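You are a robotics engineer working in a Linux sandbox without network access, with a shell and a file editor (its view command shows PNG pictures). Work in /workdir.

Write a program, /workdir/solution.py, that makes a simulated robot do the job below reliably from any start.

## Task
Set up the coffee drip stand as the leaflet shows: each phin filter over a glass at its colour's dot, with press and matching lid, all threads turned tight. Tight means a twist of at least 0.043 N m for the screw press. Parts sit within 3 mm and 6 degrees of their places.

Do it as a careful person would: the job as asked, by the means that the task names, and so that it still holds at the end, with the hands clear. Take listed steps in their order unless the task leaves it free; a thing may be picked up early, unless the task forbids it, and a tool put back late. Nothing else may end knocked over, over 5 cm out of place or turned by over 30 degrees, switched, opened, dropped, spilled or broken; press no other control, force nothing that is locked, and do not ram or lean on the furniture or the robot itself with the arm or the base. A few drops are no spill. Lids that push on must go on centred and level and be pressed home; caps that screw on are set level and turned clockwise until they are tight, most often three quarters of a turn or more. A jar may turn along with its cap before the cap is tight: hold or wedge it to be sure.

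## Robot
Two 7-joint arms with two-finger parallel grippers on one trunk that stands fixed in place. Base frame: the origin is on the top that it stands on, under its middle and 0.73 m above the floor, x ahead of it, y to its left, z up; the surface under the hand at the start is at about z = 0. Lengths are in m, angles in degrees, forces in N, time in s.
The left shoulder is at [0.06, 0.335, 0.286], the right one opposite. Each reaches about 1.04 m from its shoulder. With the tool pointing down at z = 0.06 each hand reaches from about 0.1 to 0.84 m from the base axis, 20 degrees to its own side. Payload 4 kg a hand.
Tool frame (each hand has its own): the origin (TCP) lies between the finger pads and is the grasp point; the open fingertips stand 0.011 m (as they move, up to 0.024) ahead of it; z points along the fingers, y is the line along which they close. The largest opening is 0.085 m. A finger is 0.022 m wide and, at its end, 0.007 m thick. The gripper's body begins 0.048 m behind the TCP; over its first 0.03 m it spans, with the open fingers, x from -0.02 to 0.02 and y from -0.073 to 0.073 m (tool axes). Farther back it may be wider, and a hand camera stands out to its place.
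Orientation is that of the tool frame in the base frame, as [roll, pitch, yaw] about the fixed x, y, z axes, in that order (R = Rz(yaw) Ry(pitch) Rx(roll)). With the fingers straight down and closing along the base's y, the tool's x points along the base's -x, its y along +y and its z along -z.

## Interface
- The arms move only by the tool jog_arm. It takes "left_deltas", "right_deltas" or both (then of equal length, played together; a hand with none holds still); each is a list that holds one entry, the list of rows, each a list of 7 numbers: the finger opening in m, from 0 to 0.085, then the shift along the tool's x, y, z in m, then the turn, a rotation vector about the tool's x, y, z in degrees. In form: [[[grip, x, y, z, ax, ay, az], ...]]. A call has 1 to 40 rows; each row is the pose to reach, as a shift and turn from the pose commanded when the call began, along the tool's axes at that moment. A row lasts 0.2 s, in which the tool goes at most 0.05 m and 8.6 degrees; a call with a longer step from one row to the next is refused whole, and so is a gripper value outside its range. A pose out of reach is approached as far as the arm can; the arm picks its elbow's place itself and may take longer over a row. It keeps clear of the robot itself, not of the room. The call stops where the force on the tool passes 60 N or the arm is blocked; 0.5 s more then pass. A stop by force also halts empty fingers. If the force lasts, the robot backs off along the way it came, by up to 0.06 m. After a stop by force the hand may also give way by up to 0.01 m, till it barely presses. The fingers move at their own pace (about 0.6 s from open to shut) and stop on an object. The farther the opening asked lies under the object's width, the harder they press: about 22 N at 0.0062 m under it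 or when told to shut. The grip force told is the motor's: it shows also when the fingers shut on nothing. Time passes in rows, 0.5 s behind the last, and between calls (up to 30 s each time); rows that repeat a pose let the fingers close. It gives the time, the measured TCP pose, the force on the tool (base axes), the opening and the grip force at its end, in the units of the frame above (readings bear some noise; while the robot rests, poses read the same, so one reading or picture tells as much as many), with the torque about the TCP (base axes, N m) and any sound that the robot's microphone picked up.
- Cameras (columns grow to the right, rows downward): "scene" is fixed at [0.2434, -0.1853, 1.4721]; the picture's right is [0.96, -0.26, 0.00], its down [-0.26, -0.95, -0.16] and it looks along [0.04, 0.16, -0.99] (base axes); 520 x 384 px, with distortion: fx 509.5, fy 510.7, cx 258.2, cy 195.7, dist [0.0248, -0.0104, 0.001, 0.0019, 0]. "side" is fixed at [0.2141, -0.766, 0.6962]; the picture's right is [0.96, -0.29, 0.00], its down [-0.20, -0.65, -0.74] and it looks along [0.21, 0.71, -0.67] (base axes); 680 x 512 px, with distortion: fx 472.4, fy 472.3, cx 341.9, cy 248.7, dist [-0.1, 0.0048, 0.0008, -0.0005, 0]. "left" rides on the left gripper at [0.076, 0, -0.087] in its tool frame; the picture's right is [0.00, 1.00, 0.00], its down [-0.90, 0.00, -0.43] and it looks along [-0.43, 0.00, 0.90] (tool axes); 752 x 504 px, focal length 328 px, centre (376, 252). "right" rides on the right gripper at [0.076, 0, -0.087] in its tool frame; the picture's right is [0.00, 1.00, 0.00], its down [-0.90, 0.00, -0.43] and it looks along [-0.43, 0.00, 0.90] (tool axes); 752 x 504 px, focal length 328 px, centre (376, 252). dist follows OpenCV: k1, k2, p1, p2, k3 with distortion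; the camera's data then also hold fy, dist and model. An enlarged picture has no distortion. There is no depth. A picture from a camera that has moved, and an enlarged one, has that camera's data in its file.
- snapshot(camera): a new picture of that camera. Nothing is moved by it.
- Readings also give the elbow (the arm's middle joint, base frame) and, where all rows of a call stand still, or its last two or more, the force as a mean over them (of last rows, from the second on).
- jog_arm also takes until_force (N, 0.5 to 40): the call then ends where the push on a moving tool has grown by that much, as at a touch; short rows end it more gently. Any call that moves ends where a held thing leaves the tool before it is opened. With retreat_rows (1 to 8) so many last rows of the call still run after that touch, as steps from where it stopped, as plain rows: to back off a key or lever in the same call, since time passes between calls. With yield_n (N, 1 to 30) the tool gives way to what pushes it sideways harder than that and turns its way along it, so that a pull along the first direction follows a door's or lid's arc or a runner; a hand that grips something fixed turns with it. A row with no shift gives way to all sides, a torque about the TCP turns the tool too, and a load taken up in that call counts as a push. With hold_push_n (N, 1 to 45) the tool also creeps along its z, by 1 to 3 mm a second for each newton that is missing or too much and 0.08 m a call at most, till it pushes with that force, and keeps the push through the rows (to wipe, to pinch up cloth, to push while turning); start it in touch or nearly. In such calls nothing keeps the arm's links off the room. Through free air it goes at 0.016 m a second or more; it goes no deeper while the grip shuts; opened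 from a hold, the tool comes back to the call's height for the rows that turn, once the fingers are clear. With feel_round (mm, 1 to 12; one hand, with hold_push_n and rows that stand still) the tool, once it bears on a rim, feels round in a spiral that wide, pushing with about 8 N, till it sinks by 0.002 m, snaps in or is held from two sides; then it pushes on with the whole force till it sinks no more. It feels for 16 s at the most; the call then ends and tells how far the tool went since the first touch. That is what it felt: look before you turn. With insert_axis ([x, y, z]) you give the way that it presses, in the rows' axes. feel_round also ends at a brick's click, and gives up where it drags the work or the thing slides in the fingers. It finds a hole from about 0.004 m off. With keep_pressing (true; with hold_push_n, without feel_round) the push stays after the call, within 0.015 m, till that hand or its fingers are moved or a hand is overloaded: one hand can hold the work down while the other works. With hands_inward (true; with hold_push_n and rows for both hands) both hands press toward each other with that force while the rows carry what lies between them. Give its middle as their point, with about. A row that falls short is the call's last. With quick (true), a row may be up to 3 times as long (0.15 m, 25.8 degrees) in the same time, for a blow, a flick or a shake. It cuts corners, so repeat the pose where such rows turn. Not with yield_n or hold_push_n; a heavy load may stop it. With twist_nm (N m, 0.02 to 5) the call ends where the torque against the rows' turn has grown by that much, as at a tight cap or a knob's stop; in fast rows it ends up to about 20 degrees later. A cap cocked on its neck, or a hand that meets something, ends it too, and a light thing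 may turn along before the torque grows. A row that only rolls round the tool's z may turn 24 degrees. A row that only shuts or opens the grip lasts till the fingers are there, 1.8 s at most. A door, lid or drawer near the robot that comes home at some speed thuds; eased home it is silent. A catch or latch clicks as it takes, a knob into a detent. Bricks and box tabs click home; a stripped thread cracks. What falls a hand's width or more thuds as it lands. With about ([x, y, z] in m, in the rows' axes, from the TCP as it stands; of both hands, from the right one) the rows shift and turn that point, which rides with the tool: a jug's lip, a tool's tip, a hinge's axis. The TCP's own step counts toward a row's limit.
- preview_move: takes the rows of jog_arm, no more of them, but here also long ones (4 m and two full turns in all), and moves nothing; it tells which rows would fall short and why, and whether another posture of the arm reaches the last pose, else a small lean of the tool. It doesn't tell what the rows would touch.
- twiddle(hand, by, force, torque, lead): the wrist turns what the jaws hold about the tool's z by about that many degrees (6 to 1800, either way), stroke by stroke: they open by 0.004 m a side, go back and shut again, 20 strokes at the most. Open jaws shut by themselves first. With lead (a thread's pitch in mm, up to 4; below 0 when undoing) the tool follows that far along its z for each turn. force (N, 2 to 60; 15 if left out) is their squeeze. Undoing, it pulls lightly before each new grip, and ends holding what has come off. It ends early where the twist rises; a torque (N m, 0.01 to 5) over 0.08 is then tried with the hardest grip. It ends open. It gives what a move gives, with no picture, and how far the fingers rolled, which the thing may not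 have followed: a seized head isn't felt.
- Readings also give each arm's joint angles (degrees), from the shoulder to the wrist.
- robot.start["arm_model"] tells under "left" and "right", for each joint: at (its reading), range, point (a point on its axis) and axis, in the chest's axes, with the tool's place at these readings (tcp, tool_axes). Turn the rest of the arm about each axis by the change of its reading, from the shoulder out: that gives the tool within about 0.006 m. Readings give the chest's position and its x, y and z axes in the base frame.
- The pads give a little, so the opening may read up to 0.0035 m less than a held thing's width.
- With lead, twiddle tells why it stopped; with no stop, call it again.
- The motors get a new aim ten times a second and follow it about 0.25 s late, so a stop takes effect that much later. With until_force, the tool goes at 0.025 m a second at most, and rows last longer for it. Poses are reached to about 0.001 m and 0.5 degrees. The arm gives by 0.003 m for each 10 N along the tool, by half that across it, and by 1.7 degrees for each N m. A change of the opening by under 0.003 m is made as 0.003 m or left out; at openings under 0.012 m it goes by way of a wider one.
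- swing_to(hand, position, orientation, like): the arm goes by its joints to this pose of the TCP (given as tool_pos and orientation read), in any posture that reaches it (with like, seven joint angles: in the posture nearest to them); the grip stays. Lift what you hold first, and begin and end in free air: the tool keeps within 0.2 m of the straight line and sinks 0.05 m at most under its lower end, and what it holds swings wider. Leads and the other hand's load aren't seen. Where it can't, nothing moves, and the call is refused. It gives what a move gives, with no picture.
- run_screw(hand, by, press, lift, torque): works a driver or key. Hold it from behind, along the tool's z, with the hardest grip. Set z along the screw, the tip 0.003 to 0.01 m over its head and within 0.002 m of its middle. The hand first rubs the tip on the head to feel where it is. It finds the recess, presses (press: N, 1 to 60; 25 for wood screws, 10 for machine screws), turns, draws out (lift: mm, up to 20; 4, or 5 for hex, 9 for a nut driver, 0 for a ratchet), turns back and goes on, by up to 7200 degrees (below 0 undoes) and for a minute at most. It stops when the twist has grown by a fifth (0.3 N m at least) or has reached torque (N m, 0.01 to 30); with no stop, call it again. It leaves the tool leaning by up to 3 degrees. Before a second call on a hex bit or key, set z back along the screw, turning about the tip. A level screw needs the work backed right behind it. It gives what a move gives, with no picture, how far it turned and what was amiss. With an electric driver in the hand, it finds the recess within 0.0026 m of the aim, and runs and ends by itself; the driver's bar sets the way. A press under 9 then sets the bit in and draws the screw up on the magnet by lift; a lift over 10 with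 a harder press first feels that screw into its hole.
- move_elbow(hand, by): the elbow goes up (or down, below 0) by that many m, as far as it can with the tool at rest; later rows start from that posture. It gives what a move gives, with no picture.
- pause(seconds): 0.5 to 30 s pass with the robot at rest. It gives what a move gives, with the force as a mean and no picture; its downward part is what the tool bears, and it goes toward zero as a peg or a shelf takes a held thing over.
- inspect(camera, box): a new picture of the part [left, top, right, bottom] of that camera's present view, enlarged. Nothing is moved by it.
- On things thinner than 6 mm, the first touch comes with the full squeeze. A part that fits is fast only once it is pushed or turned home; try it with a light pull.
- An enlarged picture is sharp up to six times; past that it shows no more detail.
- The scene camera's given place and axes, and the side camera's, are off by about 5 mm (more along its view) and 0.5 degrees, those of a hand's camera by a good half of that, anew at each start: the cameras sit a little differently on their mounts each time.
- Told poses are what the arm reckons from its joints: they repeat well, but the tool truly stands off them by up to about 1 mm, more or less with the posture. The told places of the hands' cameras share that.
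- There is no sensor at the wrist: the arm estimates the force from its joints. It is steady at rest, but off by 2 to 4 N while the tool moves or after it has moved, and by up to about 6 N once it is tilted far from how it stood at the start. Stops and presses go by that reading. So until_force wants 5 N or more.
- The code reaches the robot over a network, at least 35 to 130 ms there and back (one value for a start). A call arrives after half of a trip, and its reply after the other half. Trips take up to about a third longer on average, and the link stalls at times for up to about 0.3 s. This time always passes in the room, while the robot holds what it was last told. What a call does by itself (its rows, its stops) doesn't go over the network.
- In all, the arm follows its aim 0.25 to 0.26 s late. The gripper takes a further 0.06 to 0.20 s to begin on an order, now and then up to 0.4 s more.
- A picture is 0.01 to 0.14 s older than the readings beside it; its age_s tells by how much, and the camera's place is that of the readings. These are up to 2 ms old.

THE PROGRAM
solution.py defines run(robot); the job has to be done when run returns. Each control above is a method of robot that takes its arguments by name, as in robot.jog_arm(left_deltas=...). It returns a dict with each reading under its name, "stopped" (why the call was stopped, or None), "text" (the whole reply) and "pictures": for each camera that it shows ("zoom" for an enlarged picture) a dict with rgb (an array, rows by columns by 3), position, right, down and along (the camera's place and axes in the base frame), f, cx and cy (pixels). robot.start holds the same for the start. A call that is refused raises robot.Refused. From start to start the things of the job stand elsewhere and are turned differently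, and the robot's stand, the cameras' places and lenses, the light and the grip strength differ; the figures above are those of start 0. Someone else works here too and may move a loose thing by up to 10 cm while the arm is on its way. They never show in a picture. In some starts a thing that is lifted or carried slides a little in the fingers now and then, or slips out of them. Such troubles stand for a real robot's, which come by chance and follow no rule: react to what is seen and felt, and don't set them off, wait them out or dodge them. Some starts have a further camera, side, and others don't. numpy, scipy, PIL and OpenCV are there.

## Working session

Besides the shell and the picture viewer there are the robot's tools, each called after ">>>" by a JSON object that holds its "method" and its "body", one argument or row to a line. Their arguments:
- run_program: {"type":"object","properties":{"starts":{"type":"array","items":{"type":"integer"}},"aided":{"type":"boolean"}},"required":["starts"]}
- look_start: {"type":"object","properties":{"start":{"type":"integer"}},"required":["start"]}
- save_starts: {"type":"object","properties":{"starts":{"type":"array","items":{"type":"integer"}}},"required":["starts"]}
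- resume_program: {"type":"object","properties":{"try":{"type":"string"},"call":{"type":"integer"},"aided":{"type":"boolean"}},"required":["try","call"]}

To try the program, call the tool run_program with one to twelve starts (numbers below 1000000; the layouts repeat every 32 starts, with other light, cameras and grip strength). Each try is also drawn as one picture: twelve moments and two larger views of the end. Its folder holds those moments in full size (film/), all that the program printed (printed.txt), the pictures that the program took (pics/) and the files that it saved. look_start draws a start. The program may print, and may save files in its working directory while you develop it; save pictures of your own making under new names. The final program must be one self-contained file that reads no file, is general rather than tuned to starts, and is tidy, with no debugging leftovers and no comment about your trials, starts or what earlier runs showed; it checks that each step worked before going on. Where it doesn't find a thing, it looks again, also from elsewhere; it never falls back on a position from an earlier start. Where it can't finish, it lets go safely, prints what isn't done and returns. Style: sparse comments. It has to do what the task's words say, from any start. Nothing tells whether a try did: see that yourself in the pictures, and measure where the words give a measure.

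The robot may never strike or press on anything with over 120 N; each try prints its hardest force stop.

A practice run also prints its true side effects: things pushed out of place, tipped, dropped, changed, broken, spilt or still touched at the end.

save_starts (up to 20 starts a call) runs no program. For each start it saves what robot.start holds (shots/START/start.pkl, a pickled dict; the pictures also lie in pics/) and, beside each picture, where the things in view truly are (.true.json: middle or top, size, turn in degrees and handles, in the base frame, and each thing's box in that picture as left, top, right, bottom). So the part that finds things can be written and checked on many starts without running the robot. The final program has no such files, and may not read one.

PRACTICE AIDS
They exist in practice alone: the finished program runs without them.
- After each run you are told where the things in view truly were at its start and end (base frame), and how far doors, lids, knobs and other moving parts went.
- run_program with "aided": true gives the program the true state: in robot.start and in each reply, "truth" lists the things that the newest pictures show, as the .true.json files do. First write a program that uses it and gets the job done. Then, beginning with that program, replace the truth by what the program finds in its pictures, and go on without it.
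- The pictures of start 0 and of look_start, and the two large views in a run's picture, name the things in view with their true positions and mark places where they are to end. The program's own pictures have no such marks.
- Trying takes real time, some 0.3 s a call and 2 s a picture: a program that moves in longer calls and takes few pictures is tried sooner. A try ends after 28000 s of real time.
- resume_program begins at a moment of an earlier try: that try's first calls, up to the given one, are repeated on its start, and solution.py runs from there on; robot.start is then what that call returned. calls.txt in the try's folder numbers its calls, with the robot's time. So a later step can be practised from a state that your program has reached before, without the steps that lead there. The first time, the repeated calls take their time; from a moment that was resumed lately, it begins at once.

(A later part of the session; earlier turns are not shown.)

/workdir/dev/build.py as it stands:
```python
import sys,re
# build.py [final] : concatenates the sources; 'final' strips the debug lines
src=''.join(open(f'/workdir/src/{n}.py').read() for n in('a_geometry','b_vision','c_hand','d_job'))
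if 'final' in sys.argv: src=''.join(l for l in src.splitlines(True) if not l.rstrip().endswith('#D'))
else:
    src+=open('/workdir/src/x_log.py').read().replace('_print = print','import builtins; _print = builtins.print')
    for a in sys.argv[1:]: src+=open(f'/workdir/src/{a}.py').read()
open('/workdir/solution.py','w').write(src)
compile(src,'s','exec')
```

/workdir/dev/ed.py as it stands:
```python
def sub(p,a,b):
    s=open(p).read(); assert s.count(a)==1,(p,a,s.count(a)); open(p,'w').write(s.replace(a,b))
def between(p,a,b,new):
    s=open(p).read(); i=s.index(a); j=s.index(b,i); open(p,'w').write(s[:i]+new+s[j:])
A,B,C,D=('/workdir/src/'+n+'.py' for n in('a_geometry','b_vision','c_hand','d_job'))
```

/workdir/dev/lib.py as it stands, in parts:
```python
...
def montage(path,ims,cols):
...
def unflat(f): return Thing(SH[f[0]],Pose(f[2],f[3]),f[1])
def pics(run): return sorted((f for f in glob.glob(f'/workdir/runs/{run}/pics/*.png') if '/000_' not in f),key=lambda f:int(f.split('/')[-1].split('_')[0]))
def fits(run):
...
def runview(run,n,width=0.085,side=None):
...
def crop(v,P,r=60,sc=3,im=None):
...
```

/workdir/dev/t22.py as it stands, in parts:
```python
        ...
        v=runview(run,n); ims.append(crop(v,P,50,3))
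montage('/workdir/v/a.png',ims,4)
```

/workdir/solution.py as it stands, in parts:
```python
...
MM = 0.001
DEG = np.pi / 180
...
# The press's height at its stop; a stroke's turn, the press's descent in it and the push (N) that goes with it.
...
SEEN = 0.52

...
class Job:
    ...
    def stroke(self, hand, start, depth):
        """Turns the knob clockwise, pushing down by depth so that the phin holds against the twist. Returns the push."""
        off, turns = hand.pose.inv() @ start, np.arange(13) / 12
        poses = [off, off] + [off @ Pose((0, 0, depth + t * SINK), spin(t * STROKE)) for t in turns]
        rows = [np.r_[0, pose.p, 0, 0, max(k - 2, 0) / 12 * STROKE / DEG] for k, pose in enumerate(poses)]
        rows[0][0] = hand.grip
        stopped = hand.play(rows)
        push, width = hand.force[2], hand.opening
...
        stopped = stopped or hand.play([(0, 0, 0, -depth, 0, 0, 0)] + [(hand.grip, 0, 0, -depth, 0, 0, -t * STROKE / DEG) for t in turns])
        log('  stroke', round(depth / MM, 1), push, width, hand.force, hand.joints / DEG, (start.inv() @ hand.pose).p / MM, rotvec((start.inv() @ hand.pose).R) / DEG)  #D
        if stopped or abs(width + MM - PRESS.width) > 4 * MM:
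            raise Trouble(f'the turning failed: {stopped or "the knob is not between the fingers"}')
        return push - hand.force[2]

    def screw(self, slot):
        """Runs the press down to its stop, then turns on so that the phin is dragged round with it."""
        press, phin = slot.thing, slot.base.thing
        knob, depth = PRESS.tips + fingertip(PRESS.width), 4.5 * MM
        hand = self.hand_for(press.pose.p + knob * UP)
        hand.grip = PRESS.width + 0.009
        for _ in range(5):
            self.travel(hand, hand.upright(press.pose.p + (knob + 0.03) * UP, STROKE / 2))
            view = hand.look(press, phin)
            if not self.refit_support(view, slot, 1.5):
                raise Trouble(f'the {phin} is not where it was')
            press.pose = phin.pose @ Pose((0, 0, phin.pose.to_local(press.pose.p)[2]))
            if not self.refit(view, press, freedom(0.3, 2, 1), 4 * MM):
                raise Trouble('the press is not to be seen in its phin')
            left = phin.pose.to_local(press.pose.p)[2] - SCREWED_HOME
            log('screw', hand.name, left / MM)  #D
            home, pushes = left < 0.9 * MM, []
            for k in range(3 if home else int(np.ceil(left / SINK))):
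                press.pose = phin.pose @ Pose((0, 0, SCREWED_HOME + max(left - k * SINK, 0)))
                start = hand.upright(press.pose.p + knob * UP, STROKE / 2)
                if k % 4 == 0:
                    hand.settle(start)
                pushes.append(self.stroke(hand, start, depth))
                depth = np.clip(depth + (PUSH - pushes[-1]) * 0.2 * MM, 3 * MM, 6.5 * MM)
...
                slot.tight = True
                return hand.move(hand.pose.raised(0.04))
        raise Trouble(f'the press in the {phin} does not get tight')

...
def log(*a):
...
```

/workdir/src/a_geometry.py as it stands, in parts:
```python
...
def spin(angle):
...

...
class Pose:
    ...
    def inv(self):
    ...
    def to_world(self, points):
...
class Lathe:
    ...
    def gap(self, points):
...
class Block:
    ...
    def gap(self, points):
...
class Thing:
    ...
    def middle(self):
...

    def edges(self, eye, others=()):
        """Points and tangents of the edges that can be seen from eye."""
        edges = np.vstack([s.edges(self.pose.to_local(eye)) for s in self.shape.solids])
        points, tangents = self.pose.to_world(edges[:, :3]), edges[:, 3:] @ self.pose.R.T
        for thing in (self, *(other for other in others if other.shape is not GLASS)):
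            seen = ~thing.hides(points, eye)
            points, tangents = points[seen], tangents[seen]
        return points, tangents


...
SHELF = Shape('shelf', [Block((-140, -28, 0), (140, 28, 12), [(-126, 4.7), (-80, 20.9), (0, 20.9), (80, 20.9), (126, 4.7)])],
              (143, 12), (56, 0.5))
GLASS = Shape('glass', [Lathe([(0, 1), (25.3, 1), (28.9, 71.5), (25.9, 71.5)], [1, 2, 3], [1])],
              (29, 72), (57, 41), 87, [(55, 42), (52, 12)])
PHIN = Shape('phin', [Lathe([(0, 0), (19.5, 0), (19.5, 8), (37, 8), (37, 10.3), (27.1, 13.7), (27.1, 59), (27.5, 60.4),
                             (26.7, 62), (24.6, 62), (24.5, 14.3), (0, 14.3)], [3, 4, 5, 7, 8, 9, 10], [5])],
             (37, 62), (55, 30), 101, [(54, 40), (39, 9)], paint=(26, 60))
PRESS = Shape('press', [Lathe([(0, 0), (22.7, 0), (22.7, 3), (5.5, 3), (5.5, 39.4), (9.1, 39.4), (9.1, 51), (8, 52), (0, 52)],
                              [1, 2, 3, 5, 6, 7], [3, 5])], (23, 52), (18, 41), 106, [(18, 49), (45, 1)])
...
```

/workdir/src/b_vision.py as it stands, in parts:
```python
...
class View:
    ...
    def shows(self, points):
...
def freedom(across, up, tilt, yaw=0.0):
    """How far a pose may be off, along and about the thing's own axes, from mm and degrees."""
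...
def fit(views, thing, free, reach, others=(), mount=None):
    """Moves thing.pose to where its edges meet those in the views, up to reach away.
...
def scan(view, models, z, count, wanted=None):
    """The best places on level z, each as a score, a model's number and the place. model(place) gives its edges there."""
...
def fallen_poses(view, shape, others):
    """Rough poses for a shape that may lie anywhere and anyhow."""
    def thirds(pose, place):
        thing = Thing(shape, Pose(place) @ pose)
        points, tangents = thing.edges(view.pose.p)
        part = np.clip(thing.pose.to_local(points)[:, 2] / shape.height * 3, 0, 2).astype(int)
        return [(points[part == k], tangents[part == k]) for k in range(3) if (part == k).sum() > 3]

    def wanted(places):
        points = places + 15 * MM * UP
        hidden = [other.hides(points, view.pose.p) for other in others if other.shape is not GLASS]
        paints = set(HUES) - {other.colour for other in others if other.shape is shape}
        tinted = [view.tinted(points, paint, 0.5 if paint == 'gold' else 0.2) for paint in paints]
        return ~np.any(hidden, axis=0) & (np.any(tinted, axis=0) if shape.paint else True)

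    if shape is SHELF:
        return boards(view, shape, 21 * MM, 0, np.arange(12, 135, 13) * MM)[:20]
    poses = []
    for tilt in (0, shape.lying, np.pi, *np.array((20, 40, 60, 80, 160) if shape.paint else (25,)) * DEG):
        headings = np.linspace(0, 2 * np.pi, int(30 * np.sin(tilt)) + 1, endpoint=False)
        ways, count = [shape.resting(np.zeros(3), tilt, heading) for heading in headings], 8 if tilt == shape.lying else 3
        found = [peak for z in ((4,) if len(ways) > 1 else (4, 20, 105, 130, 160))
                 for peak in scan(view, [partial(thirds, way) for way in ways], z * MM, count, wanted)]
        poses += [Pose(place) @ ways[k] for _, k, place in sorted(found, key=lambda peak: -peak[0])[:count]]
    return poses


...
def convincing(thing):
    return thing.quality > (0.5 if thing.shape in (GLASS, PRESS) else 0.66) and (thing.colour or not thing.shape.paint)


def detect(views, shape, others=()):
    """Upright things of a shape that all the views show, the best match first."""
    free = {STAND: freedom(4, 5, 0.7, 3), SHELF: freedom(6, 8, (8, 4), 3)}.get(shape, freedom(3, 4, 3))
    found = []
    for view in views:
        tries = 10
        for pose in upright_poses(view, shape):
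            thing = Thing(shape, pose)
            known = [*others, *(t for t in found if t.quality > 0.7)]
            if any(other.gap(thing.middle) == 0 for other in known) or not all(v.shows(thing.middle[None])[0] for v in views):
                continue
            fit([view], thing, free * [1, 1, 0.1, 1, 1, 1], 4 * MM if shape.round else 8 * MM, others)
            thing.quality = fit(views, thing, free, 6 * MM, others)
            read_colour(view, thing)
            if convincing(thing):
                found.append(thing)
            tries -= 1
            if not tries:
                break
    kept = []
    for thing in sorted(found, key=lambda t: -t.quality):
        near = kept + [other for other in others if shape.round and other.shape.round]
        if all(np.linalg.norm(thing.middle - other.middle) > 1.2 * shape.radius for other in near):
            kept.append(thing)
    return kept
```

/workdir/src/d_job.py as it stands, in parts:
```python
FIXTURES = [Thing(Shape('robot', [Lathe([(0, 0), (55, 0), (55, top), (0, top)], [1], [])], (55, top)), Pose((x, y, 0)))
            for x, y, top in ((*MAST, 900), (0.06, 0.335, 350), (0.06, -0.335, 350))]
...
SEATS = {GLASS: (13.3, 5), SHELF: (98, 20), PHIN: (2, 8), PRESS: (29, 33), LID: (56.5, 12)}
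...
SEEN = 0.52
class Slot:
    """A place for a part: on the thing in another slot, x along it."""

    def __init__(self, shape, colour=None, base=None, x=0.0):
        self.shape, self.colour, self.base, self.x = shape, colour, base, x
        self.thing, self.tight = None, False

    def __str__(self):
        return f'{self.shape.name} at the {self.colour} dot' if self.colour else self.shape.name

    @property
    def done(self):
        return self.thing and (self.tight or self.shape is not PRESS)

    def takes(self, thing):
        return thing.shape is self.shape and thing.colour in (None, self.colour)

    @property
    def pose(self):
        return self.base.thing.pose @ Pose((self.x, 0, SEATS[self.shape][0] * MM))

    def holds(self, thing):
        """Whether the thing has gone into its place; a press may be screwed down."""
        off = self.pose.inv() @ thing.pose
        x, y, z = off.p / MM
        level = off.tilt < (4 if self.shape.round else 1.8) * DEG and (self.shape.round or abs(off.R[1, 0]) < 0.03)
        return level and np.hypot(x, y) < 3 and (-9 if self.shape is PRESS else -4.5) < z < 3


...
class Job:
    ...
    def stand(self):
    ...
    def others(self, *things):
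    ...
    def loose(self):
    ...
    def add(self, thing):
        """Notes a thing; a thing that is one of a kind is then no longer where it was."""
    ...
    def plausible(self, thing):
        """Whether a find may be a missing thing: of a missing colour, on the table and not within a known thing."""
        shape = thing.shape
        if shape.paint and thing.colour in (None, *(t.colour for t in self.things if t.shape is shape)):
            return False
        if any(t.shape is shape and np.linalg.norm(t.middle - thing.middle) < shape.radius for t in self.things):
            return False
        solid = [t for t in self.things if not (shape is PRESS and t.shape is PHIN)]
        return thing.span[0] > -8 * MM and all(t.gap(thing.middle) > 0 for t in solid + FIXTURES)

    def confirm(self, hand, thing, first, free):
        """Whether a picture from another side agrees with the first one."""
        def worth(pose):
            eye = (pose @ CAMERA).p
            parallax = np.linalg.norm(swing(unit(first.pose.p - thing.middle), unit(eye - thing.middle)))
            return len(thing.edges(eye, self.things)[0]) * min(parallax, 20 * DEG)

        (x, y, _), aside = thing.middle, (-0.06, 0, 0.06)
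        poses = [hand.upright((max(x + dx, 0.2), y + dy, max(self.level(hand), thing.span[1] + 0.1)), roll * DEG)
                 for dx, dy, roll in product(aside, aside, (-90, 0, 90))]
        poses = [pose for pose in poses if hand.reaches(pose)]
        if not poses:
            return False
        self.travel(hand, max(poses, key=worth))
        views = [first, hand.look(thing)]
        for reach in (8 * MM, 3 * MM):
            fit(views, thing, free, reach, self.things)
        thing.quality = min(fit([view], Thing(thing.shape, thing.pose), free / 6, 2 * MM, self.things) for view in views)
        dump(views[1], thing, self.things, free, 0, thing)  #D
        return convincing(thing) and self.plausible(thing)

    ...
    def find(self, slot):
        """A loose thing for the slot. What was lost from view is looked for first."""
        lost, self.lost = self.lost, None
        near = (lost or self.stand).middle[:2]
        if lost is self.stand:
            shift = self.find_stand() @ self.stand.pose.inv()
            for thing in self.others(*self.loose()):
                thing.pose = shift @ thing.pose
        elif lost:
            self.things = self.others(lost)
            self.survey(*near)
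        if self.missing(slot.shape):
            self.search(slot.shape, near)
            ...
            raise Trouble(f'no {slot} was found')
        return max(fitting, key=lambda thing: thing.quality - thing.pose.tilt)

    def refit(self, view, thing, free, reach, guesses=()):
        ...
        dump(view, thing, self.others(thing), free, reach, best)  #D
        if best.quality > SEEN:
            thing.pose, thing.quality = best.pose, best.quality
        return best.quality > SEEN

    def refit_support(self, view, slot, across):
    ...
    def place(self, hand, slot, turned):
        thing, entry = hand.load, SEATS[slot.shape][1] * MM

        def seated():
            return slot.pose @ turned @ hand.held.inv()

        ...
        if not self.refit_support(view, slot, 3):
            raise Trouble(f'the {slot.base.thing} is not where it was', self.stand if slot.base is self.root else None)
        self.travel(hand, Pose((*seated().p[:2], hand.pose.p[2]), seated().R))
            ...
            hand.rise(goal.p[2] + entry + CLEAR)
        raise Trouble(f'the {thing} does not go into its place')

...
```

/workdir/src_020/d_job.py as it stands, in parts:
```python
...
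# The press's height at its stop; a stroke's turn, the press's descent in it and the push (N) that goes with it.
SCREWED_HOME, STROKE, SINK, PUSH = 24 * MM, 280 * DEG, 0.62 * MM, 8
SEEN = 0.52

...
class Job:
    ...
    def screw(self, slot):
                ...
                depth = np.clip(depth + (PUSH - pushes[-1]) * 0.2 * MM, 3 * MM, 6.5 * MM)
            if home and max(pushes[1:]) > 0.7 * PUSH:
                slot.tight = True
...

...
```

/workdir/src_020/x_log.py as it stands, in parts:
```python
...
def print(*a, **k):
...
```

```bash
cd /workdir; python3 - <<'EOF'
import sys; sys.path.insert(0,'dev')
from ed import *
sub(D,"SCREWED_HOME, STROKE, SINK, PUSH = 24 * MM, 280 * DEG, 0.62 * MM, 8\n",
"""SCREWED_HOME, STROKE, SINK, PUSH = 24 * MM, 280 * DEG, 0.62 * MM, 9
# The arm can't feel so small a twist. It follows from the push: DRAG is the phin's friction, in N m per newton.
TIGHT, DRAG = 0.043, 0.009
""")
sub(D,"if home and max(pushes[1:]) > 0.7 * PUSH:","if home and DRAG * np.mean(pushes) > 1.4 * TIGHT:")
sub(D,"        push, width = hand.force[2], hand.opening\n","        push, width = hand.force[2], hand.opening\n        log('  grip', hand.reply[hand.name + '_grasp_force'])  #D\n")
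EOF
python3 dev/build.py z_noscrew z_drop; grep -n "TIGHT" solution.py
```

```text
693:TIGHT, DRAG = 0.043, 0.009
1174:            if home and DRAG * np.mean(pushes) > 1.4 * TIGHT:
```

>>> {"method": "run_program", "body": {
  "starts": [36,48,53]
}}

```text
start 36: the program ran to its end; ended at 1673 s after 831 calls; force stops 0; side effects: none; picture: runs/025_start36/film.png
truly, at the start (base frame, m): drip stand middle [0.286, 0.088, 0.059], turned 38.0 degrees; filter shelf middle [0.296, -0.338, 0.021], turned 3.0 degrees; drip glass middle [0.187, -0.166, 0.042], turned -87.0 degrees; gold phin middle [0.321, 0.336, 0.037], turned -89.0 degrees; gold phin lid middle [0.426, 0.468, 0.025], turned -89.0 degrees; drip glass middle [0.287, -0.161, 0.042], turned -87.0 degrees; red phin middle [0.428, 0.338, 0.037], turned -89.0 degrees; red phin lid middle [0.212, 0.463, 0.025], turned -89.0 degrees; drip glass middle [0.387, -0.155, 0.042], turned -87.0 degrees; blue phin middle [0.214, 0.333, 0.037], turned -89.0 degrees; blue phin lid middle [0.319, 0.466, 0.025], turned -89.0 degrees; screw press middle [0.192, -0.253, 0.032], turned -87.0 degrees; screw press middle [0.292, -0.248, 0.032], turned -87.0 degrees; screw press middle [0.392, -0.242, 0.032], turned -87.0 degrees; table chilli sauce bottle flip cap middle [0.38, 0.75, 0.177], turned to -0.0 degrees (shut 0.0, open 150.0); phin tray middle [0.32, 0.421, 0.007], turned -89.0 degrees
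truly, at the end (base frame, m): drip stand middle [0.353, 0.078, 0.059], turned 38.0 degrees; filter shelf middle [0.353, 0.078, 0.104], turned 38.0 degrees; drip glass middle [0.415, 0.128, 0.049], turned -90.0 degrees; gold phin middle [0.29, 0.03, 0.131], turned 120.0 degrees; gold phin lid middle [0.291, 0.029, 0.177], turned -107.0 degrees; drip glass middle [0.353, 0.078, 0.049], turned -70.0 degrees; red phin middle [0.354, 0.077, 0.131], turned -102.0 degrees; red phin lid middle [0.354, 0.076, 0.177], turned -167.0 degrees; drip glass middle [0.289, 0.029, 0.049], turned -59.0 degrees; blue phin middle [0.417, 0.126, 0.131], turned -79.0 degrees; blue phin lid middle [0.417, 0.126, 0.177], turned 22.0 degrees; screw press middle [0.29, 0.03, 0.155], turned -70.0 degrees; screw press middle [0.417, 0.126, 0.155], turned -135.0 degrees; screw press middle [0.354, 0.077, 0.155], turned -47.0 degrees; table chilli sauce bottle flip cap middle [0.38, 0.75, 0.177], turned to -0.0 degrees (shut 0.0, open 150.0); phin tray middle [0.32, 0.421, 0.007], turned -89.0 degrees
truly, parts that move: table chilli sauce bottle flip cap turns from 0 (shut) to 150 (open) degrees: -0 at the start, -0 to -0 on the way, -0 at the end
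Trouble: the pictures of the stand do not agree.
Trouble: the gold phin slipped out of the fingers.
Trouble: the gold phin is no longer there.
Trouble: the gold phin is no longer there.
Trouble: the gold phin is no longer there.
Trouble: the gold phin is no longer there.
Trouble: the press slipped out of the fingers.
Trouble: the press slipped out of the fingers.
Trouble: the press is no longer there.
Trouble: the press slipped out of the fingers.
Trouble: the gold lid slipped out of the fingers.
Trouble: the blue lid slipped out of the fingers.
The drip stand is set up.

start 48: the program ran to its end; ended at 1618 s after 866 calls; force stops 0; side effects: none; picture: runs/025_start48/film.png
truly, at the start (base frame, m): drip stand middle [0.254, 0.052, 0.059], turned -108.0 degrees; filter shelf middle [0.294, -0.423, 0.021], turned 8.0 degrees; drip glass middle [0.255, -0.205, 0.042], turned -90.0 degrees; gold phin middle [0.355, 0.304, 0.037], turned -90.0 degrees; gold phin lid middle [0.462, 0.434, 0.025], turned -90.0 degrees; drip glass middle [0.355, -0.205, 0.042], turned -90.0 degrees; red phin middle [0.462, 0.304, 0.037], turned -90.0 degrees; red phin lid middle [0.248, 0.434, 0.025], turned -90.0 degrees; drip glass middle [0.455, -0.205, 0.042], turned -90.0 degrees; blue phin middle [0.248, 0.304, 0.037], turned -90.0 degrees; blue phin lid middle [0.355, 0.434, 0.025], turned -90.0 degrees; screw press middle [0.255, -0.292, 0.032], turned -90.0 degrees; screw press middle [0.355, -0.292, 0.032], turned -90.0 degrees; screw press middle [0.455, -0.292, 0.032], turned -90.0 degrees; drip stand leaflet middle [0.647, -0.125, 0.133], turned -90.0 degrees; phin tray middle [0.355, 0.389, 0.007], turned -90.0 degrees
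truly, at the end (base frame, m): drip stand middle [0.254, 0.052, 0.059], turned -108.0 degrees; filter shelf middle [0.254, 0.052, 0.104], turned 72.0 degrees; drip glass middle [0.254, 0.052, 0.049], turned -59.0 degrees; gold phin middle [0.279, 0.127, 0.131], turned -147.0 degrees; gold phin lid middle [0.462, 0.434, 0.025], turned -90.0 degrees; drip glass middle [0.23, -0.024, 0.049], turned -63.0 degrees; red phin middle [0.255, 0.052, 0.131], turned -147.0 degrees; red phin lid middle [0.248, 0.434, 0.025], turned -90.0 degrees; drip glass middle [0.278, 0.127, 0.049], turned -29.0 degrees; blue phin middle [0.23, -0.025, 0.131], turned -145.0 degrees; blue phin lid middle [0.355, 0.434, 0.025], turned -90.0 degrees; screw press middle [0.279, 0.127, 0.155], turned -40.0 degrees; screw press middle [0.255, 0.052, 0.155], turned -63.0 degrees; screw press middle [0.171, -0.075, 0.023], turned -80.0 degrees; table chilli sauce bottle flip cap middle [0.43, 0.7, 0.177], turned to -0.0 degrees (shut 0.0, open 150.0); table chilli sauce bottle middle [0.43, 0.7, 0.091], turned 20.0 degrees
truly, parts that move: table chilli sauce bottle flip cap turns from 0 (shut) to 150 (open) degrees: -0 at the start, -0 to -0 on the way, -0 at the end
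Trouble: the glass is not between the fingers.
Trouble: the shelf slipped out of the fingers.
Trouble: the press slipped out of the fingers.
Trouble: the press does not go into its place.
Trouble: the press does not go into its place.
Trouble: the press does not go into its place.
Trouble: the press slipped out of the fingers.
Trouble: no press at the blue dot was found.
Not done: press at the blue dot, lid at the gold dot, lid at the red dot, lid at the blue dot.

start 53: the program ran to its end; ended at 2996 s after 1241 calls; force stops 0; side effects: none; picture: runs/025_start53/film.png
truly, at the start (base frame, m): drip stand middle [0.211, 0.124, 0.059], turned 137.0 degrees; filter shelf middle [0.261, -0.349, 0.021], turned 180.0 degrees; drip glass middle [0.2, -0.167, 0.042], turned -89.0 degrees; gold phin middle [0.305, 0.354, 0.037], turned -90.0 degrees; gold phin lid middle [0.412, 0.484, 0.025], turned -90.0 degrees; drip glass middle [0.3, -0.165, 0.042], turned -89.0 degrees; red phin middle [0.436, 0.386, 0.037], turned 88.0 degrees; red phin lid middle [0.198, 0.484, 0.025], turned -90.0 degrees; drip glass middle [0.4, -0.164, 0.042], turned -89.0 degrees; blue phin middle [0.198, 0.354, 0.037], turned -90.0 degrees; blue phin lid middle [0.305, 0.484, 0.025], turned -90.0 degrees; screw press middle [0.202, -0.254, 0.032], turned -89.0 degrees; screw press middle [0.302, -0.252, 0.032], turned -89.0 degrees; screw press middle [0.402, -0.251, 0.032], turned -89.0 degrees; table chilli sauce bottle flip cap middle [0.38, 0.749, 0.177], turned to -0.0 degrees (shut 0.0, open 150.0); table chilli sauce bottle middle [0.38, 0.75, 0.091], turned 20.0 degrees
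truly, at the end (base frame, m): drip stand middle [0.211, 0.124, 0.059], turned 137.0 degrees; filter shelf middle [0.211, 0.123, 0.104], turned 137.0 degrees; drip glass middle [0.151, 0.178, 0.049], turned -134.0 degrees; gold phin middle [0.271, 0.069, 0.131], turned -151.0 degrees; gold phin lid middle [0.412, 0.484, 0.025], turned -90.0 degrees; drip glass middle [0.211, 0.123, 0.049], turned -33.0 degrees; red phin middle [0.212, 0.123, 0.131], turned 20.0 degrees; red phin lid middle [0.198, 0.484, 0.025], turned -90.0 degrees; drip glass middle [0.27, 0.07, 0.049], turned -9.0 degrees; blue phin middle [0.153, 0.177, 0.131], turned -158.0 degrees; blue phin lid middle [0.305, 0.484, 0.025], turned -90.0 degrees; screw press middle [0.212, 0.123, 0.155], turned 148.0 degrees; screw press middle [0.185, 0.069, 0.023], turned 42.0 degrees; screw press middle [0.271, 0.069, 0.155], turned -33.0 degrees; table chilli sauce bottle flip cap middle [0.38, 0.749, 0.177], turned to -0.0 degrees (shut 0.0, open 150.0); phin tray middle [0.305, 0.439, 0.007], turned -90.0 degrees
truly, parts that move: table chilli sauce bottle flip cap turns from 0 (shut) to 150 (open) degrees: -0 at the start, -0 to -0 on the way, -0 at the end
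Trouble: the press slipped out of the fingers.
Trouble: the press slipped out of the fingers.
Trouble: no grasp reaches the press.
Trouble: no grasp reaches the press.
Trouble: no grasp reaches the press.
Trouble: no press at the blue dot was found.
Not done: press at the blue dot, lid at the gold dot, lid at the red dot, lid at the blue dot.
```

```bash
cd /workdir; for s in 36 48 53; do echo "=== $s"; grep "DROP\|confirmed\|!!\|set down\|down \|STOP\|short\|plan.* [0-9][0-9]\+ \[" runs/025_start$s/log.txt | grep -v "down True \[ *-\?[0-9.]* *-\?[0-9.]* *-\?[012]\." | cut -c1-170; done
```

```text
=== 36
38 !! Trouble: the pictures of the stand do not agree.
248 DROP gold phin 14 13
254 !! Trouble: the gold phin slipped out of the fingers.
306 confirmed gold phin 0.68 [252.54 136.52  32.76] 101
306 plan gold phin [252.54 136.52  32.76] 101 ['15.4 left 101 101', '15.4 left 101 101']
311 !! Trouble: the gold phin is no longer there.
553 confirmed gold phin 0.70 [252.93 137.8   32.67] 101
553 plan gold phin [252.93 137.8   32.67] 101 ['15.5 left 101 101', '15.5 left 101 101']
562 !! Trouble: the gold phin is no longer there.
693 confirmed gold phin 0.66 [252.   136.12  32.8 ] 101
693 plan gold phin [252.   136.12  32.8 ] 101 ['16.5 left 101 101', '16.5 left 101 101']
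698 !! Trouble: the gold phin is no longer there.
826 confirmed gold phin 0.68 [252.29 136.14  32.6 ] 101
826 plan gold phin [252.29 136.14  32.6 ] 101 ['18.1 left 101 101', '18.1 left 101 101']
832 !! Trouble: the gold phin is no longer there.
958 confirmed gold phin 0.68 [252.18 136.48  32.8 ] 101
958 plan gold phin [252.18 136.48  32.8 ] 101 ['18.1 left 102 101', '18.1 left 102 101']
982   set down [ 0.95 -0.37 -1.47] [ 13.7  27.7  19.9 139.4 -34.6  16.6  37.2]
1029 confirmed gold phin 0.77 [322.76 310.66  37.41] 101
1029 plan gold phin [322.76 310.66  37.41] 101 ['10.2 left 86 30', '10.6 left 86 30']
1054   set down [ 0.08 -0.09 -1.56] [ 102.    61.1   35.1  143.2 -169.6   76.5  148. ]
1180 DROP press 6 12
1184 !! Trouble: the press slipped out of the fingers.
1228 DROP press 6 13
1232 !! Trouble: the press slipped out of the fingers.
1277 confirmed press 0.77 [ 323.49 -188.29   20.92] 106
1308 plan press [ 323.49 -188.29   20.92] 106 ['15.3 right 106 106', '15.3 right 106 106']
1314 !! Trouble: the press is no longer there.
1362 confirmed press 0.71 [ 353.95 -296.25   19.79] 105
1362 plan press [ 353.95 -296.25   19.79] 105 ['12.1 left 61 15', '12.1 left 61 15']
1388   set down [ 1.12 -0.2  -1.77] [  19.4   77.9  -75.4  141.4   98.4  117.1 -175.4]
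1408 DROP press 4 12
1411 !! Trouble: the press slipped out of the fingers.
1461 DROP gold lid 13 16
1466 !! Trouble: the gold lid slipped out of the fingers.
1499 confirmed gold lid 0.90 [276.15 108.52  29.21] 25
1499 plan gold lid [276.15 108.52  29.21] 25 ['10.2 right 15 0', '10.2 right 8 0']
1567 DROP blue lid 9 15
1571 !! Trouble: the blue lid slipped out of the fingers.
1601 confirmed blue lid 0.91 [396.49 335.91  21.94] 128
1601 plan blue lid [396.49 335.91  21.94] 128 ['12.4 left 83 45', '12.4 left 83 45']
1630   set down [ 1.29  0.56 -4.85] [ 17.5  53.4  28.4 102.7 -18.4  69.2  20.9]
1673 !! The drip stand is set up.
=== 48
157 !! Trouble: the glass is not between the fingers.
212 DROP shelf 5 17
216 !! Trouble: the shelf slipped out of the fingers.
365 DROP press 15 15
370 !! Trouble: the press slipped out of the fingers.
422 confirmed press 0.75 [256.19  95.33 188.41] 0
486 !! Trouble: the press does not go into its place.
496   set down [0.47 1.36 1.66] [ -3.7  31.6 -12.  118.8  13.3  27.   -8.8]
558 !! Trouble: the press does not go into its place.
569   set down [-0.14  0.45  0.31] [  3.2  21.6 -13.8 143.3  17.9  23.4   1.3]
576 short [-0.53  1.04  2.82] [-0.1  -0.52  0.02] [ -4.1  26.4 -12.7 111.7   8.4  42.4   3.6] : 0.0432
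629 !! Trouble: the press does not go into its place.
633 short [ 2.88  1.38 -0.65] [-0.04  0.19 -0.32] [ -3.1  25.3  -9.4 117.    4.7  32.7   8.3] h: 0.0176
641   set down [-0.21  0.61 -0.19] [ -1.6  30.2  -7.8 120.    5.9  24.6   6.7]
735 DROP press 14 14
740 !! Trouble: the press slipped out of the fingers.
1040 short [ 1.43 -2.3   1.66] [ 0.    0.1  -0.12] [ 46.5  28.  -33.5  71.7  15.   84.6  78.6] 0.0851
1611 !! Trouble: no press at the blue dot was found.
1618 !! Not done: press at the blue dot, lid at the gold dot, lid at the red dot, lid at the blue dot.
=== 53
332 DROP press 5 13
335 !! Trouble: the press slipped out of the fingers.
378 confirmed press 0.72 [ 242.82 -281.08   21.16] 105
415 DROP press 13 15
420 !! Trouble: the press slipped out of the fingers.
432 !! Trouble: no grasp reaches the press.
444 !! Trouble: no grasp reaches the press.
456 !! Trouble: no grasp reaches the press.
624 short [-0.67 -1.77  2.7 ] [0.2  0.2  0.09] [-152.3  -53.4 -129.3   42.8  -38.7   95.5  108.9] 848
1305 plan press [ 242.82 -281.08   21.16] 105 ['18.6 right 76 106', '18.6 right 76 106']
1332   set down [-0.1   0.18 -1.5 ] [-33.7  47.3 -31.9 133.1 -41.2  30.3 151.8]
2327 short [-1.3 -0.4  2.8] [-0.2  0.  -0.3] [ 17.2  18.3 -51.5  92.   14.6  77.  -70.4] dth: 0.0852
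2683 short [-1.2   3.24  0.7 ] [ 0.   -0.3   0.09] [-18.9  40.1   7.8  58.8  -5.   81.7   3.6] th: 0.0852
2988 !! Trouble: no press at the blue dot was found.
2996 !! Not done: press at the blue dot, lid at the gold dot, lid at the red dot, lid at the blue dot.
```

```bash
cd /workdir/dev; grep -n "" ../runs/025_start53/log.txt | awk -F'[: ]' '$2>=415 && $2<=460' | cut -c1-330 | head -20; grep "found" ../runs/025_start48/log.txt | tr -d '[]' | awk '($5-171)^2+($6+75)^2<900' | head -12; echo; grep "found" ../runs/025_start53/log.txt | tr -d '[]' | awk '($5-185)^2+($6-69)^2<900' | head -12; grep -n "" ../runs/025_start36/log.txt | awk -F'[: ]' '$2>=306 && $2<=312' | cut -c1-200
cat > q.py <<'EOF'
from lib import *
ims=[]
for run,P,n0 in (('025_start48',(.171,-.075,.023),740),('025_start53',(.185,.069,.023),1400)):
    PP=pics(run); T={int(l.split()[0]):float(l.split()[1]) for l in open(f'/workdir/runs/{run}/calls.txt') if l[0].isdigit()}
    k=0
    for n,p in enumerate(PP,1):
        if 'zoom' in p or T[int(p.split('/')[-1].split('_')[0])]<n0: continue
        v=runview(run,n)
        if v.shows(np.array([P]))[0]:
            im=crop(v,P,50,3); cv2.putText(im,str(n),(5,20),0,0.7,(255,0,255),2); ims.append(im); k+=1
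            if k==10: break
montage('/workdir/v/a.png',ims,5)
EOF
python3 q.py
```

```text
148:415   shut 0.0176 [0.35 0.03 0.13] [ 11.7  21.9  -7.  140.7   8.2  17.  -14.7]
149:415 DROP press 13 15
150:420 !! Trouble: the press slipped out of the fingers.
151:420 ===== press at the gold dot
152:420 ===== press at the red dot
153:432 survey 0.2030429310657672 0.08448095609343002 ['gold lid 0.94 [411 485   3] 1', 'press 0.72 [ 229 -260   28] 106', 'blue lid 0.84 [305 485   4] 1', 'red lid 0.83 [198 485   4] 1', 'press 0.50 [327  59   3] 2']
154:432 plan press [327.41  58.53  29.54] 1 []
155:432 plan press [327.41  58.53  29.54] 1 []
156:432 !! Trouble: no grasp reaches the press.
157:438 ===== press at the gold dot
158:438 ===== press at the red dot
159:444 survey 0.3274100310988857 0.05853270283276072 ['gold lid 0.94 [411 485   3] 1', 'press 0.72 [ 229 -260   28] 106', 'blue lid 0.84 [305 483   5] 1', 'red lid 0.81 [198 482   5] 1', 'press 0.53 [318  65   1] 3']
160:444 plan press [318.26  64.51  27.93] 3 []
161:444 plan press [318.26  64.51  27.93] 3 []
162:444 !! Trouble: no grasp reaches the press.
163:450 ===== press at the gold dot
164:450 ===== press at the red dot
165:456 survey 0.318262956375762 0.06451151075673862 ['gold lid 0.94 [411 485   3] 1', 'press 0.72 [ 229 -260   28] 106', 'blue lid 0.84 [305 482   6] 1', 'red lid 0.83 [199 482   6] 2', 'press 0.59 [319  66   4] 1']
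166:456 plan press [319.83  65.54  30.72] 1 []
167:456 plan press [319.83  65.54  30.72] 1 []
1483 found press 0.29 170.22 -50.82  22.26 109

1220 found press 0.28 198.    80.56  18.87 108
1259 found press 0.44 194.89  45.42  38.85 37
1347 found press 0.36 196.73  81.02  21.34 113
1347 found press 0.29 181.09  64.81  34.87 19
1428 found press 0.26 198.54  82.42  19.75 109
1726 found press 0.33 187.28  56.5   30.38 13
2910 found press 0.36 181.73  74.86  16.29 95
2910 found press 0.34 180.31  76.43  15.16 100
2910 found press 0.33 194.12  82.61  18.54 103
93:306   refit 60 gold phin 0.68 [0. 0. 0.] [0. 0. 0.]
94:306 confirmed gold phin 0.68 [252.54 136.52  32.76] 101
95:306 plan gold phin [252.54 136.52  32.76] 101 ['15.4 left 101 101', '15.4 left 101 101']
96:311   refit 61 gold phin 0.50 [-0.39 -0.96 -3.18] [ 0.15 -0.43 -0.05]
97:311 !! Trouble: the gold phin is no longer there.
```

View /workdir/v/a.png

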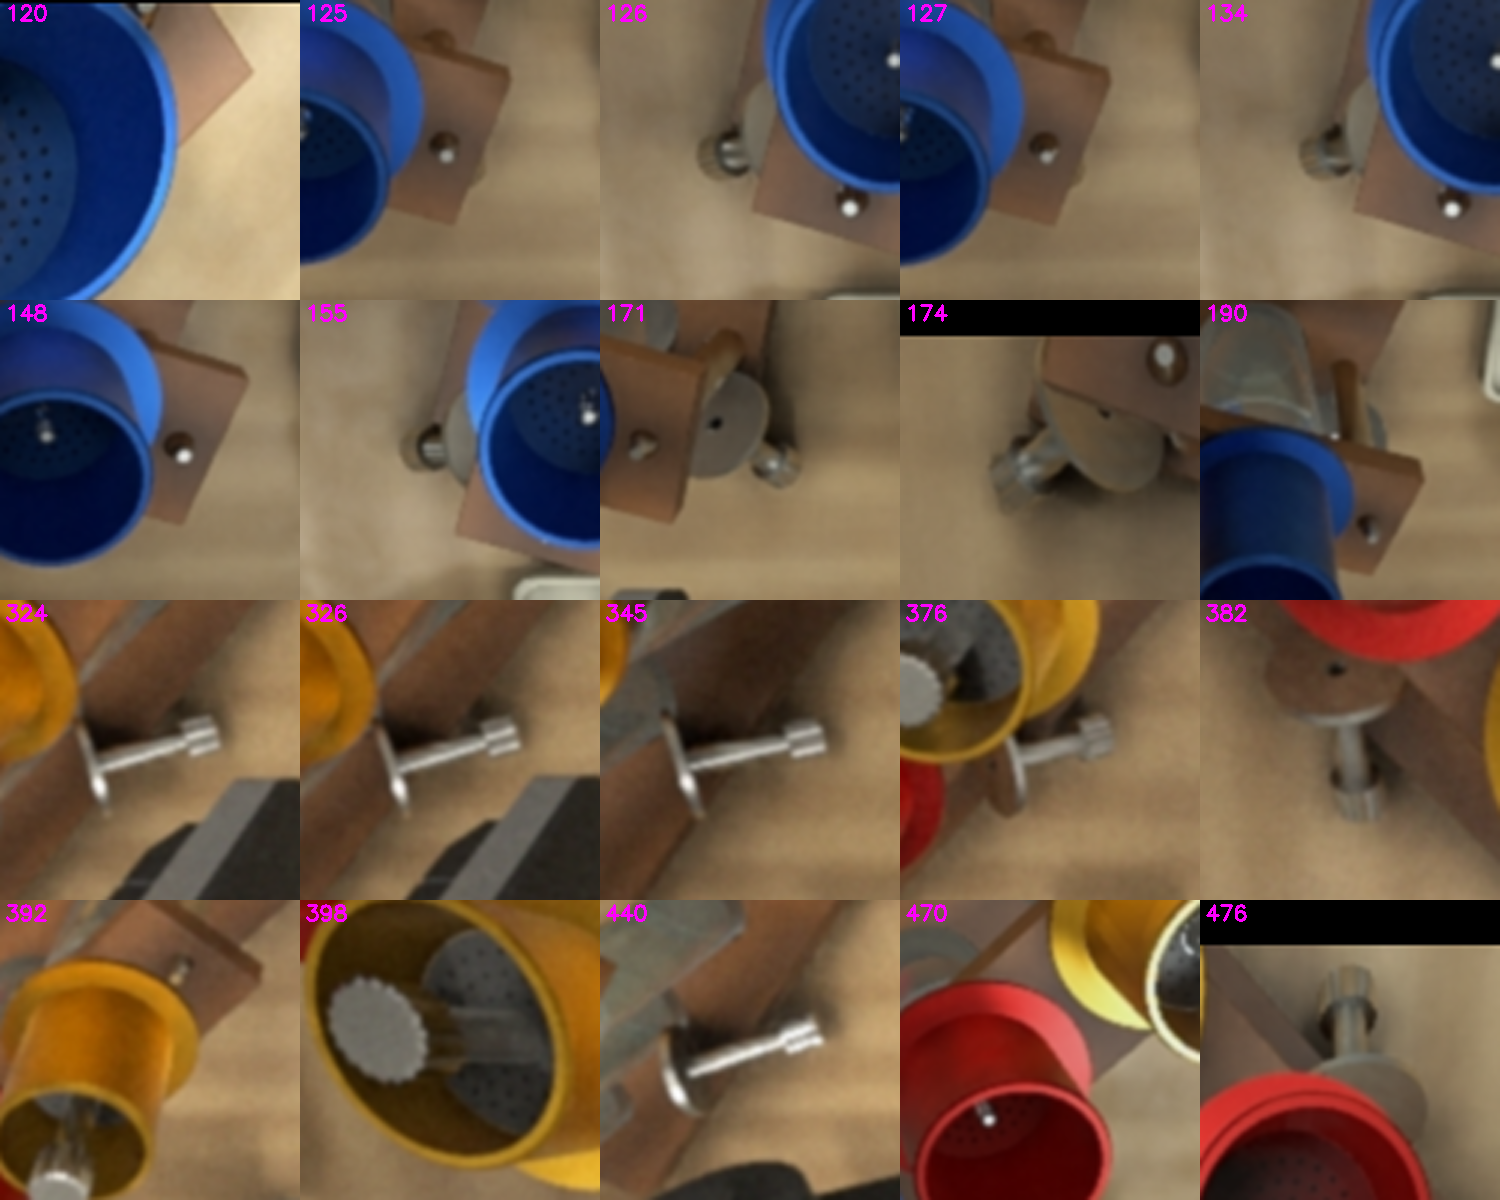

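```bash
cd /workdir; grep -h "survey 0.3[35] " runs/018*/log.txt runs/019*/log.txt runs/02[0125]*/log.txt | grep -o "'\(press\|glass\) [01]\.[0-9]*" | sort | awk '{a[$1]=a[$1]" "$2} END{for(k in a) print k, substr(a[k],1,120)}'
python3 - <<'EOF'
import sys; sys.path.insert(0,'dev')
from ed import *
sub(B,"(20, 40, 60, 80, 160) if shape.paint else (25,)) * DEG):","(20, 40, 60, 80, 160) if shape.paint else (25, 127)) * DEG):")
sub(B,"8 if tilt == shape.lying else 3","6 if 1.5 < tilt < 2.5 else 3")
sub(A,'''    def edges(self, eye, others=()):
        """Points and tangents''','''    def clashes(self, other):
        """Whether two things can't both be where they seem to be."""
        if self.shape is other.shape:
            return np.linalg.norm(self.middle - other.middle) < 1.2 * self.shape.radius
        inside = other.gap(self.middle) == 0 or np.mean(other.gap(self.outline) == 0) > 0.15
        return inside and (self.shape, other.shape) != (PRESS, PHIN)

    def edges(self, eye, others=()):
        """Points and tangents''')
sub(A,'''    @property
    def span(self):
        """The heights of its lowest and its highest point."""
        heights = self.pose.to_world(np.vstack([s.outline for s in self.shape.solids])[:, :3])[:, 2]
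''','''    @property
    def outline(self):
        return self.pose.to_world(np.vstack([s.outline for s in self.shape.solids])[:, :3])

    @property
    def span(self):
        """The heights of its lowest and its highest point."""
        heights = self.outline[:, 2]
''')
between(D,"        shape = thing.shape\n        if shape.paint and thing.colour in","    def confirm(",'''        if thing.shape.paint and thing.colour in (None, *(t.colour for t in self.things if t.shape is thing.shape)):
            return False
        return thing.span[0] > -8 * MM and not any(thing.clashes(other) for other in self.things + FIXTURES)

''')
sub(D,"key=lambda thing: thing.quality - thing.pose.tilt)","key=lambda thing: thing.quality - thing.pose.tilt + 3 * (thing.span[0] > 0.05))")
sub(D,'''        if best.quality > SEEN:
            thing.pose, thing.quality = best.pose, best.quality
        return best.quality > SEEN
''','''        seen = best.quality > (0.4 if thing.toppled else SEEN)
        if seen:
            thing.pose, thing.quality = best.pose, best.quality
        return seen
''')
EOF
cd dev; cat > t26.py <<'EOF'
from lib import *
C=[('025_start48',PRESS,(.171,-.075),(126,155,171,174)),('025_start53',PRESS,(.185,.069),(324,345,376,382,440))]
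for run,shape,P,ns in C[int(sys.argv[1])::2]:
    F=fits(run); O=[unflat(o) for o in [d for d in F if d['n']>ns[0]][0]['others']]
    for n in ns:
        v=runview(run,n); t0=time.time(); out=[]
        for p in fallen_poses(v,shape,O):
            t=Thing(shape,p); q=fit([v],t,freedom(4,4,7),4*MM,O)
            out.append(f"{'*%d:'%(t.pose.tilt/DEG) if np.linalg.norm(t.middle[:2]-P)<0.012 else ''}{q:.2f}{'x' if any(t.clashes(o) for o in O) else ''}")
        print(run,n,'%.0fs'%(time.time()-t0),' '.join(out),flush=True)
EOF
(python3 t26.py 0 > /tmp/o0 2>&1 & python3 t26.py 1 > /tmp/o1 2>&1; wait); cat /tmp/o0 /tmp/o1
```

```text
'press  0.50 0.61 0.64 0.66 0.67 0.68 0.70 0.72 0.72 0.73 0.73 0.73 0.74 0.74 0.75 0.76 0.76 0.76 0.77 0.77 0.78 0.78 0.78 0.78
'glass  0.65 0.66 0.66 0.67 0.67 0.68 0.68 0.68 0.69 0.69 0.69 0.70 0.70 0.70 0.70 0.71 0.71 0.71 0.71 0.72 0.72 0.72 0.72 0.72
025_start48 126 37s 0.41 0.32 0.40 0.53 0.33 0.37 0.71 0.81 0.54 1.00 0.94 1.00 0.47 0.35 0.39 0.39 0.71 0.47 0.38 0.19 0.32
025_start48 155 35s 0.45 0.34 0.41x 0.46 0.36 0.54 0.30 0.37 0.46 1.00 0.96 1.00 0.47 0.37 0.35 0.50 0.35 0.55 0.59 0.55 0.46
025_start48 171 37s 0.32 0.33 0.14x 0.38 0.43x 0.60x 0.51x 0.56x 0.40x 0.26 0.44x 0.32 0.35 0.37x 0.42x 0.62 0.39 0.35 0.53 0.50 0.93
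025_start48 174 33s 0.34 0.36 0.33 0.48 0.55 0.55 0.38 0.54 0.47 0.47 0.54 0.46 0.45 0.31 0.59 0.53 0.45 0.53 0.61 0.57 0.39
025_start53 324 42s 0.73x 0.81x 0.37 *105:0.41x 0.45 *99:0.43 0.52 0.45 0.38 0.61x 0.53x 0.37 0.64x *23:0.45 *23:0.44 0.50 *126:0.67 0.44 0.37 0.55 0.53
025_start53 345 32s 0.38 0.46x 0.32 0.50x 0.60x *101:0.38x 0.38x 0.50 *101:0.36 0.49x 0.38x 0.39 0.68x 0.30 0.33x 0.56 0.45 0.46 0.55 0.58 0.45x
025_start53 376 34s 0.68x 0.58 0.45x 0.31 0.48 0.34 0.35 0.40x 0.44 1.00x 0.80 0.54x 0.61x 0.56x 0.32 0.43 0.38 0.43 0.37 0.38 0.41
025_start53 382 31s 0.38 0.36 0.45x 0.50 0.44 0.48 0.45 0.43 0.62 0.88 0.63x 0.60x 0.63x 0.34 0.43 0.58x 0.56x 0.49 0.46 0.50 0.38
025_start53 440 38s 0.63 0.57 0.45 *106:0.36x 0.72 *115:0.43 0.91x 0.57x 0.63x 0.69 0.72 0.57 0.57 0.47 0.46 0.53x 0.64x 0.43 0.43x 0.38 0.57
```

```bash
cd /workdir; python3 - <<'EOF'
import sys; sys.path.insert(0,'dev')
from ed import *
sub(B,'''        found = [peak for z in ((4,) if len(ways) > 1 else (4, 20, 105, 130, 160))
                 for peak in scan(view, [partial(thirds, way) for way in ways], z * MM, count, wanted)]
''','''        levels = (4, 20, 105, 130, 160) if tilt == 0 else (4, 110, 160) if tilt < 30 * DEG else (4,)
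        found = [peak for z in levels for peak in scan(view, [partial(thirds, way) for way in ways], z * MM, count, wanted)]
''')
sub(B,"            if convincing(thing):\n","            if convincing(thing) and not any(thing.clashes(other) for other in others):\n")
sub(B,"(0.5 if thing.shape in (GLASS, PRESS) else 0.66)","(0.55 if thing.shape in (GLASS, PRESS) else 0.64)")
sub(D,'''        thing, entry = hand.load, SEATS[slot.shape][1] * MM
''','''        thing, entry = hand.load, SEATS[slot.shape][1] * MM
        suspect = self.stand if slot.base is self.root else None
''')
sub(D,"is not where it was', self.stand if slot.base is self.root else None)","is not where it was', suspect)")
sub(D,"does not go into its place')","does not go into its place', suspect)")
EOF
cat > src/z_shift.py <<'EOF'

_fill = Job.fill
SHIFTED = set()
def fill(self, slot):
    if slot.shape in (GLASS, SHELF) and slot.shape not in SHIFTED:
        SHIFTED.add(slot.shape)
        shift = Pose(self.stand.pose.p + (0.03, -0.04, 0), spin(0.2) @ self.stand.pose.R) @ self.stand.pose.inv()
        for thing in self.others(*self.loose()): thing.pose = shift @ thing.pose
        log('SHIFT')
    return _fill(self, slot)
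Job.fill = fill
EOF
sed -i 's/^ODDS = .*/ODDS = {PRESS: 0.3, LID: 0.6, PHIN: 0.35, GLASS: 0.25}/' src/z_drop.py
cat >> src/z_drop.py <<'EOF'
_overview = Job.overview
_search = Job.search
def search(self, shape, near):
    self.budget = 5
    try: return _search(self, shape, near)
    finally: self.budget = 999
def overview(self, x, y):
    self.budget = getattr(self, 'budget', 999) - 1
    return _overview(self, x, y) if self.budget >= 0 else ()
Job.search, Job.overview = search, overview
EOF
python3 dev/build.py z_noscrew z_drop z_shift
```

```text
(no output)
```

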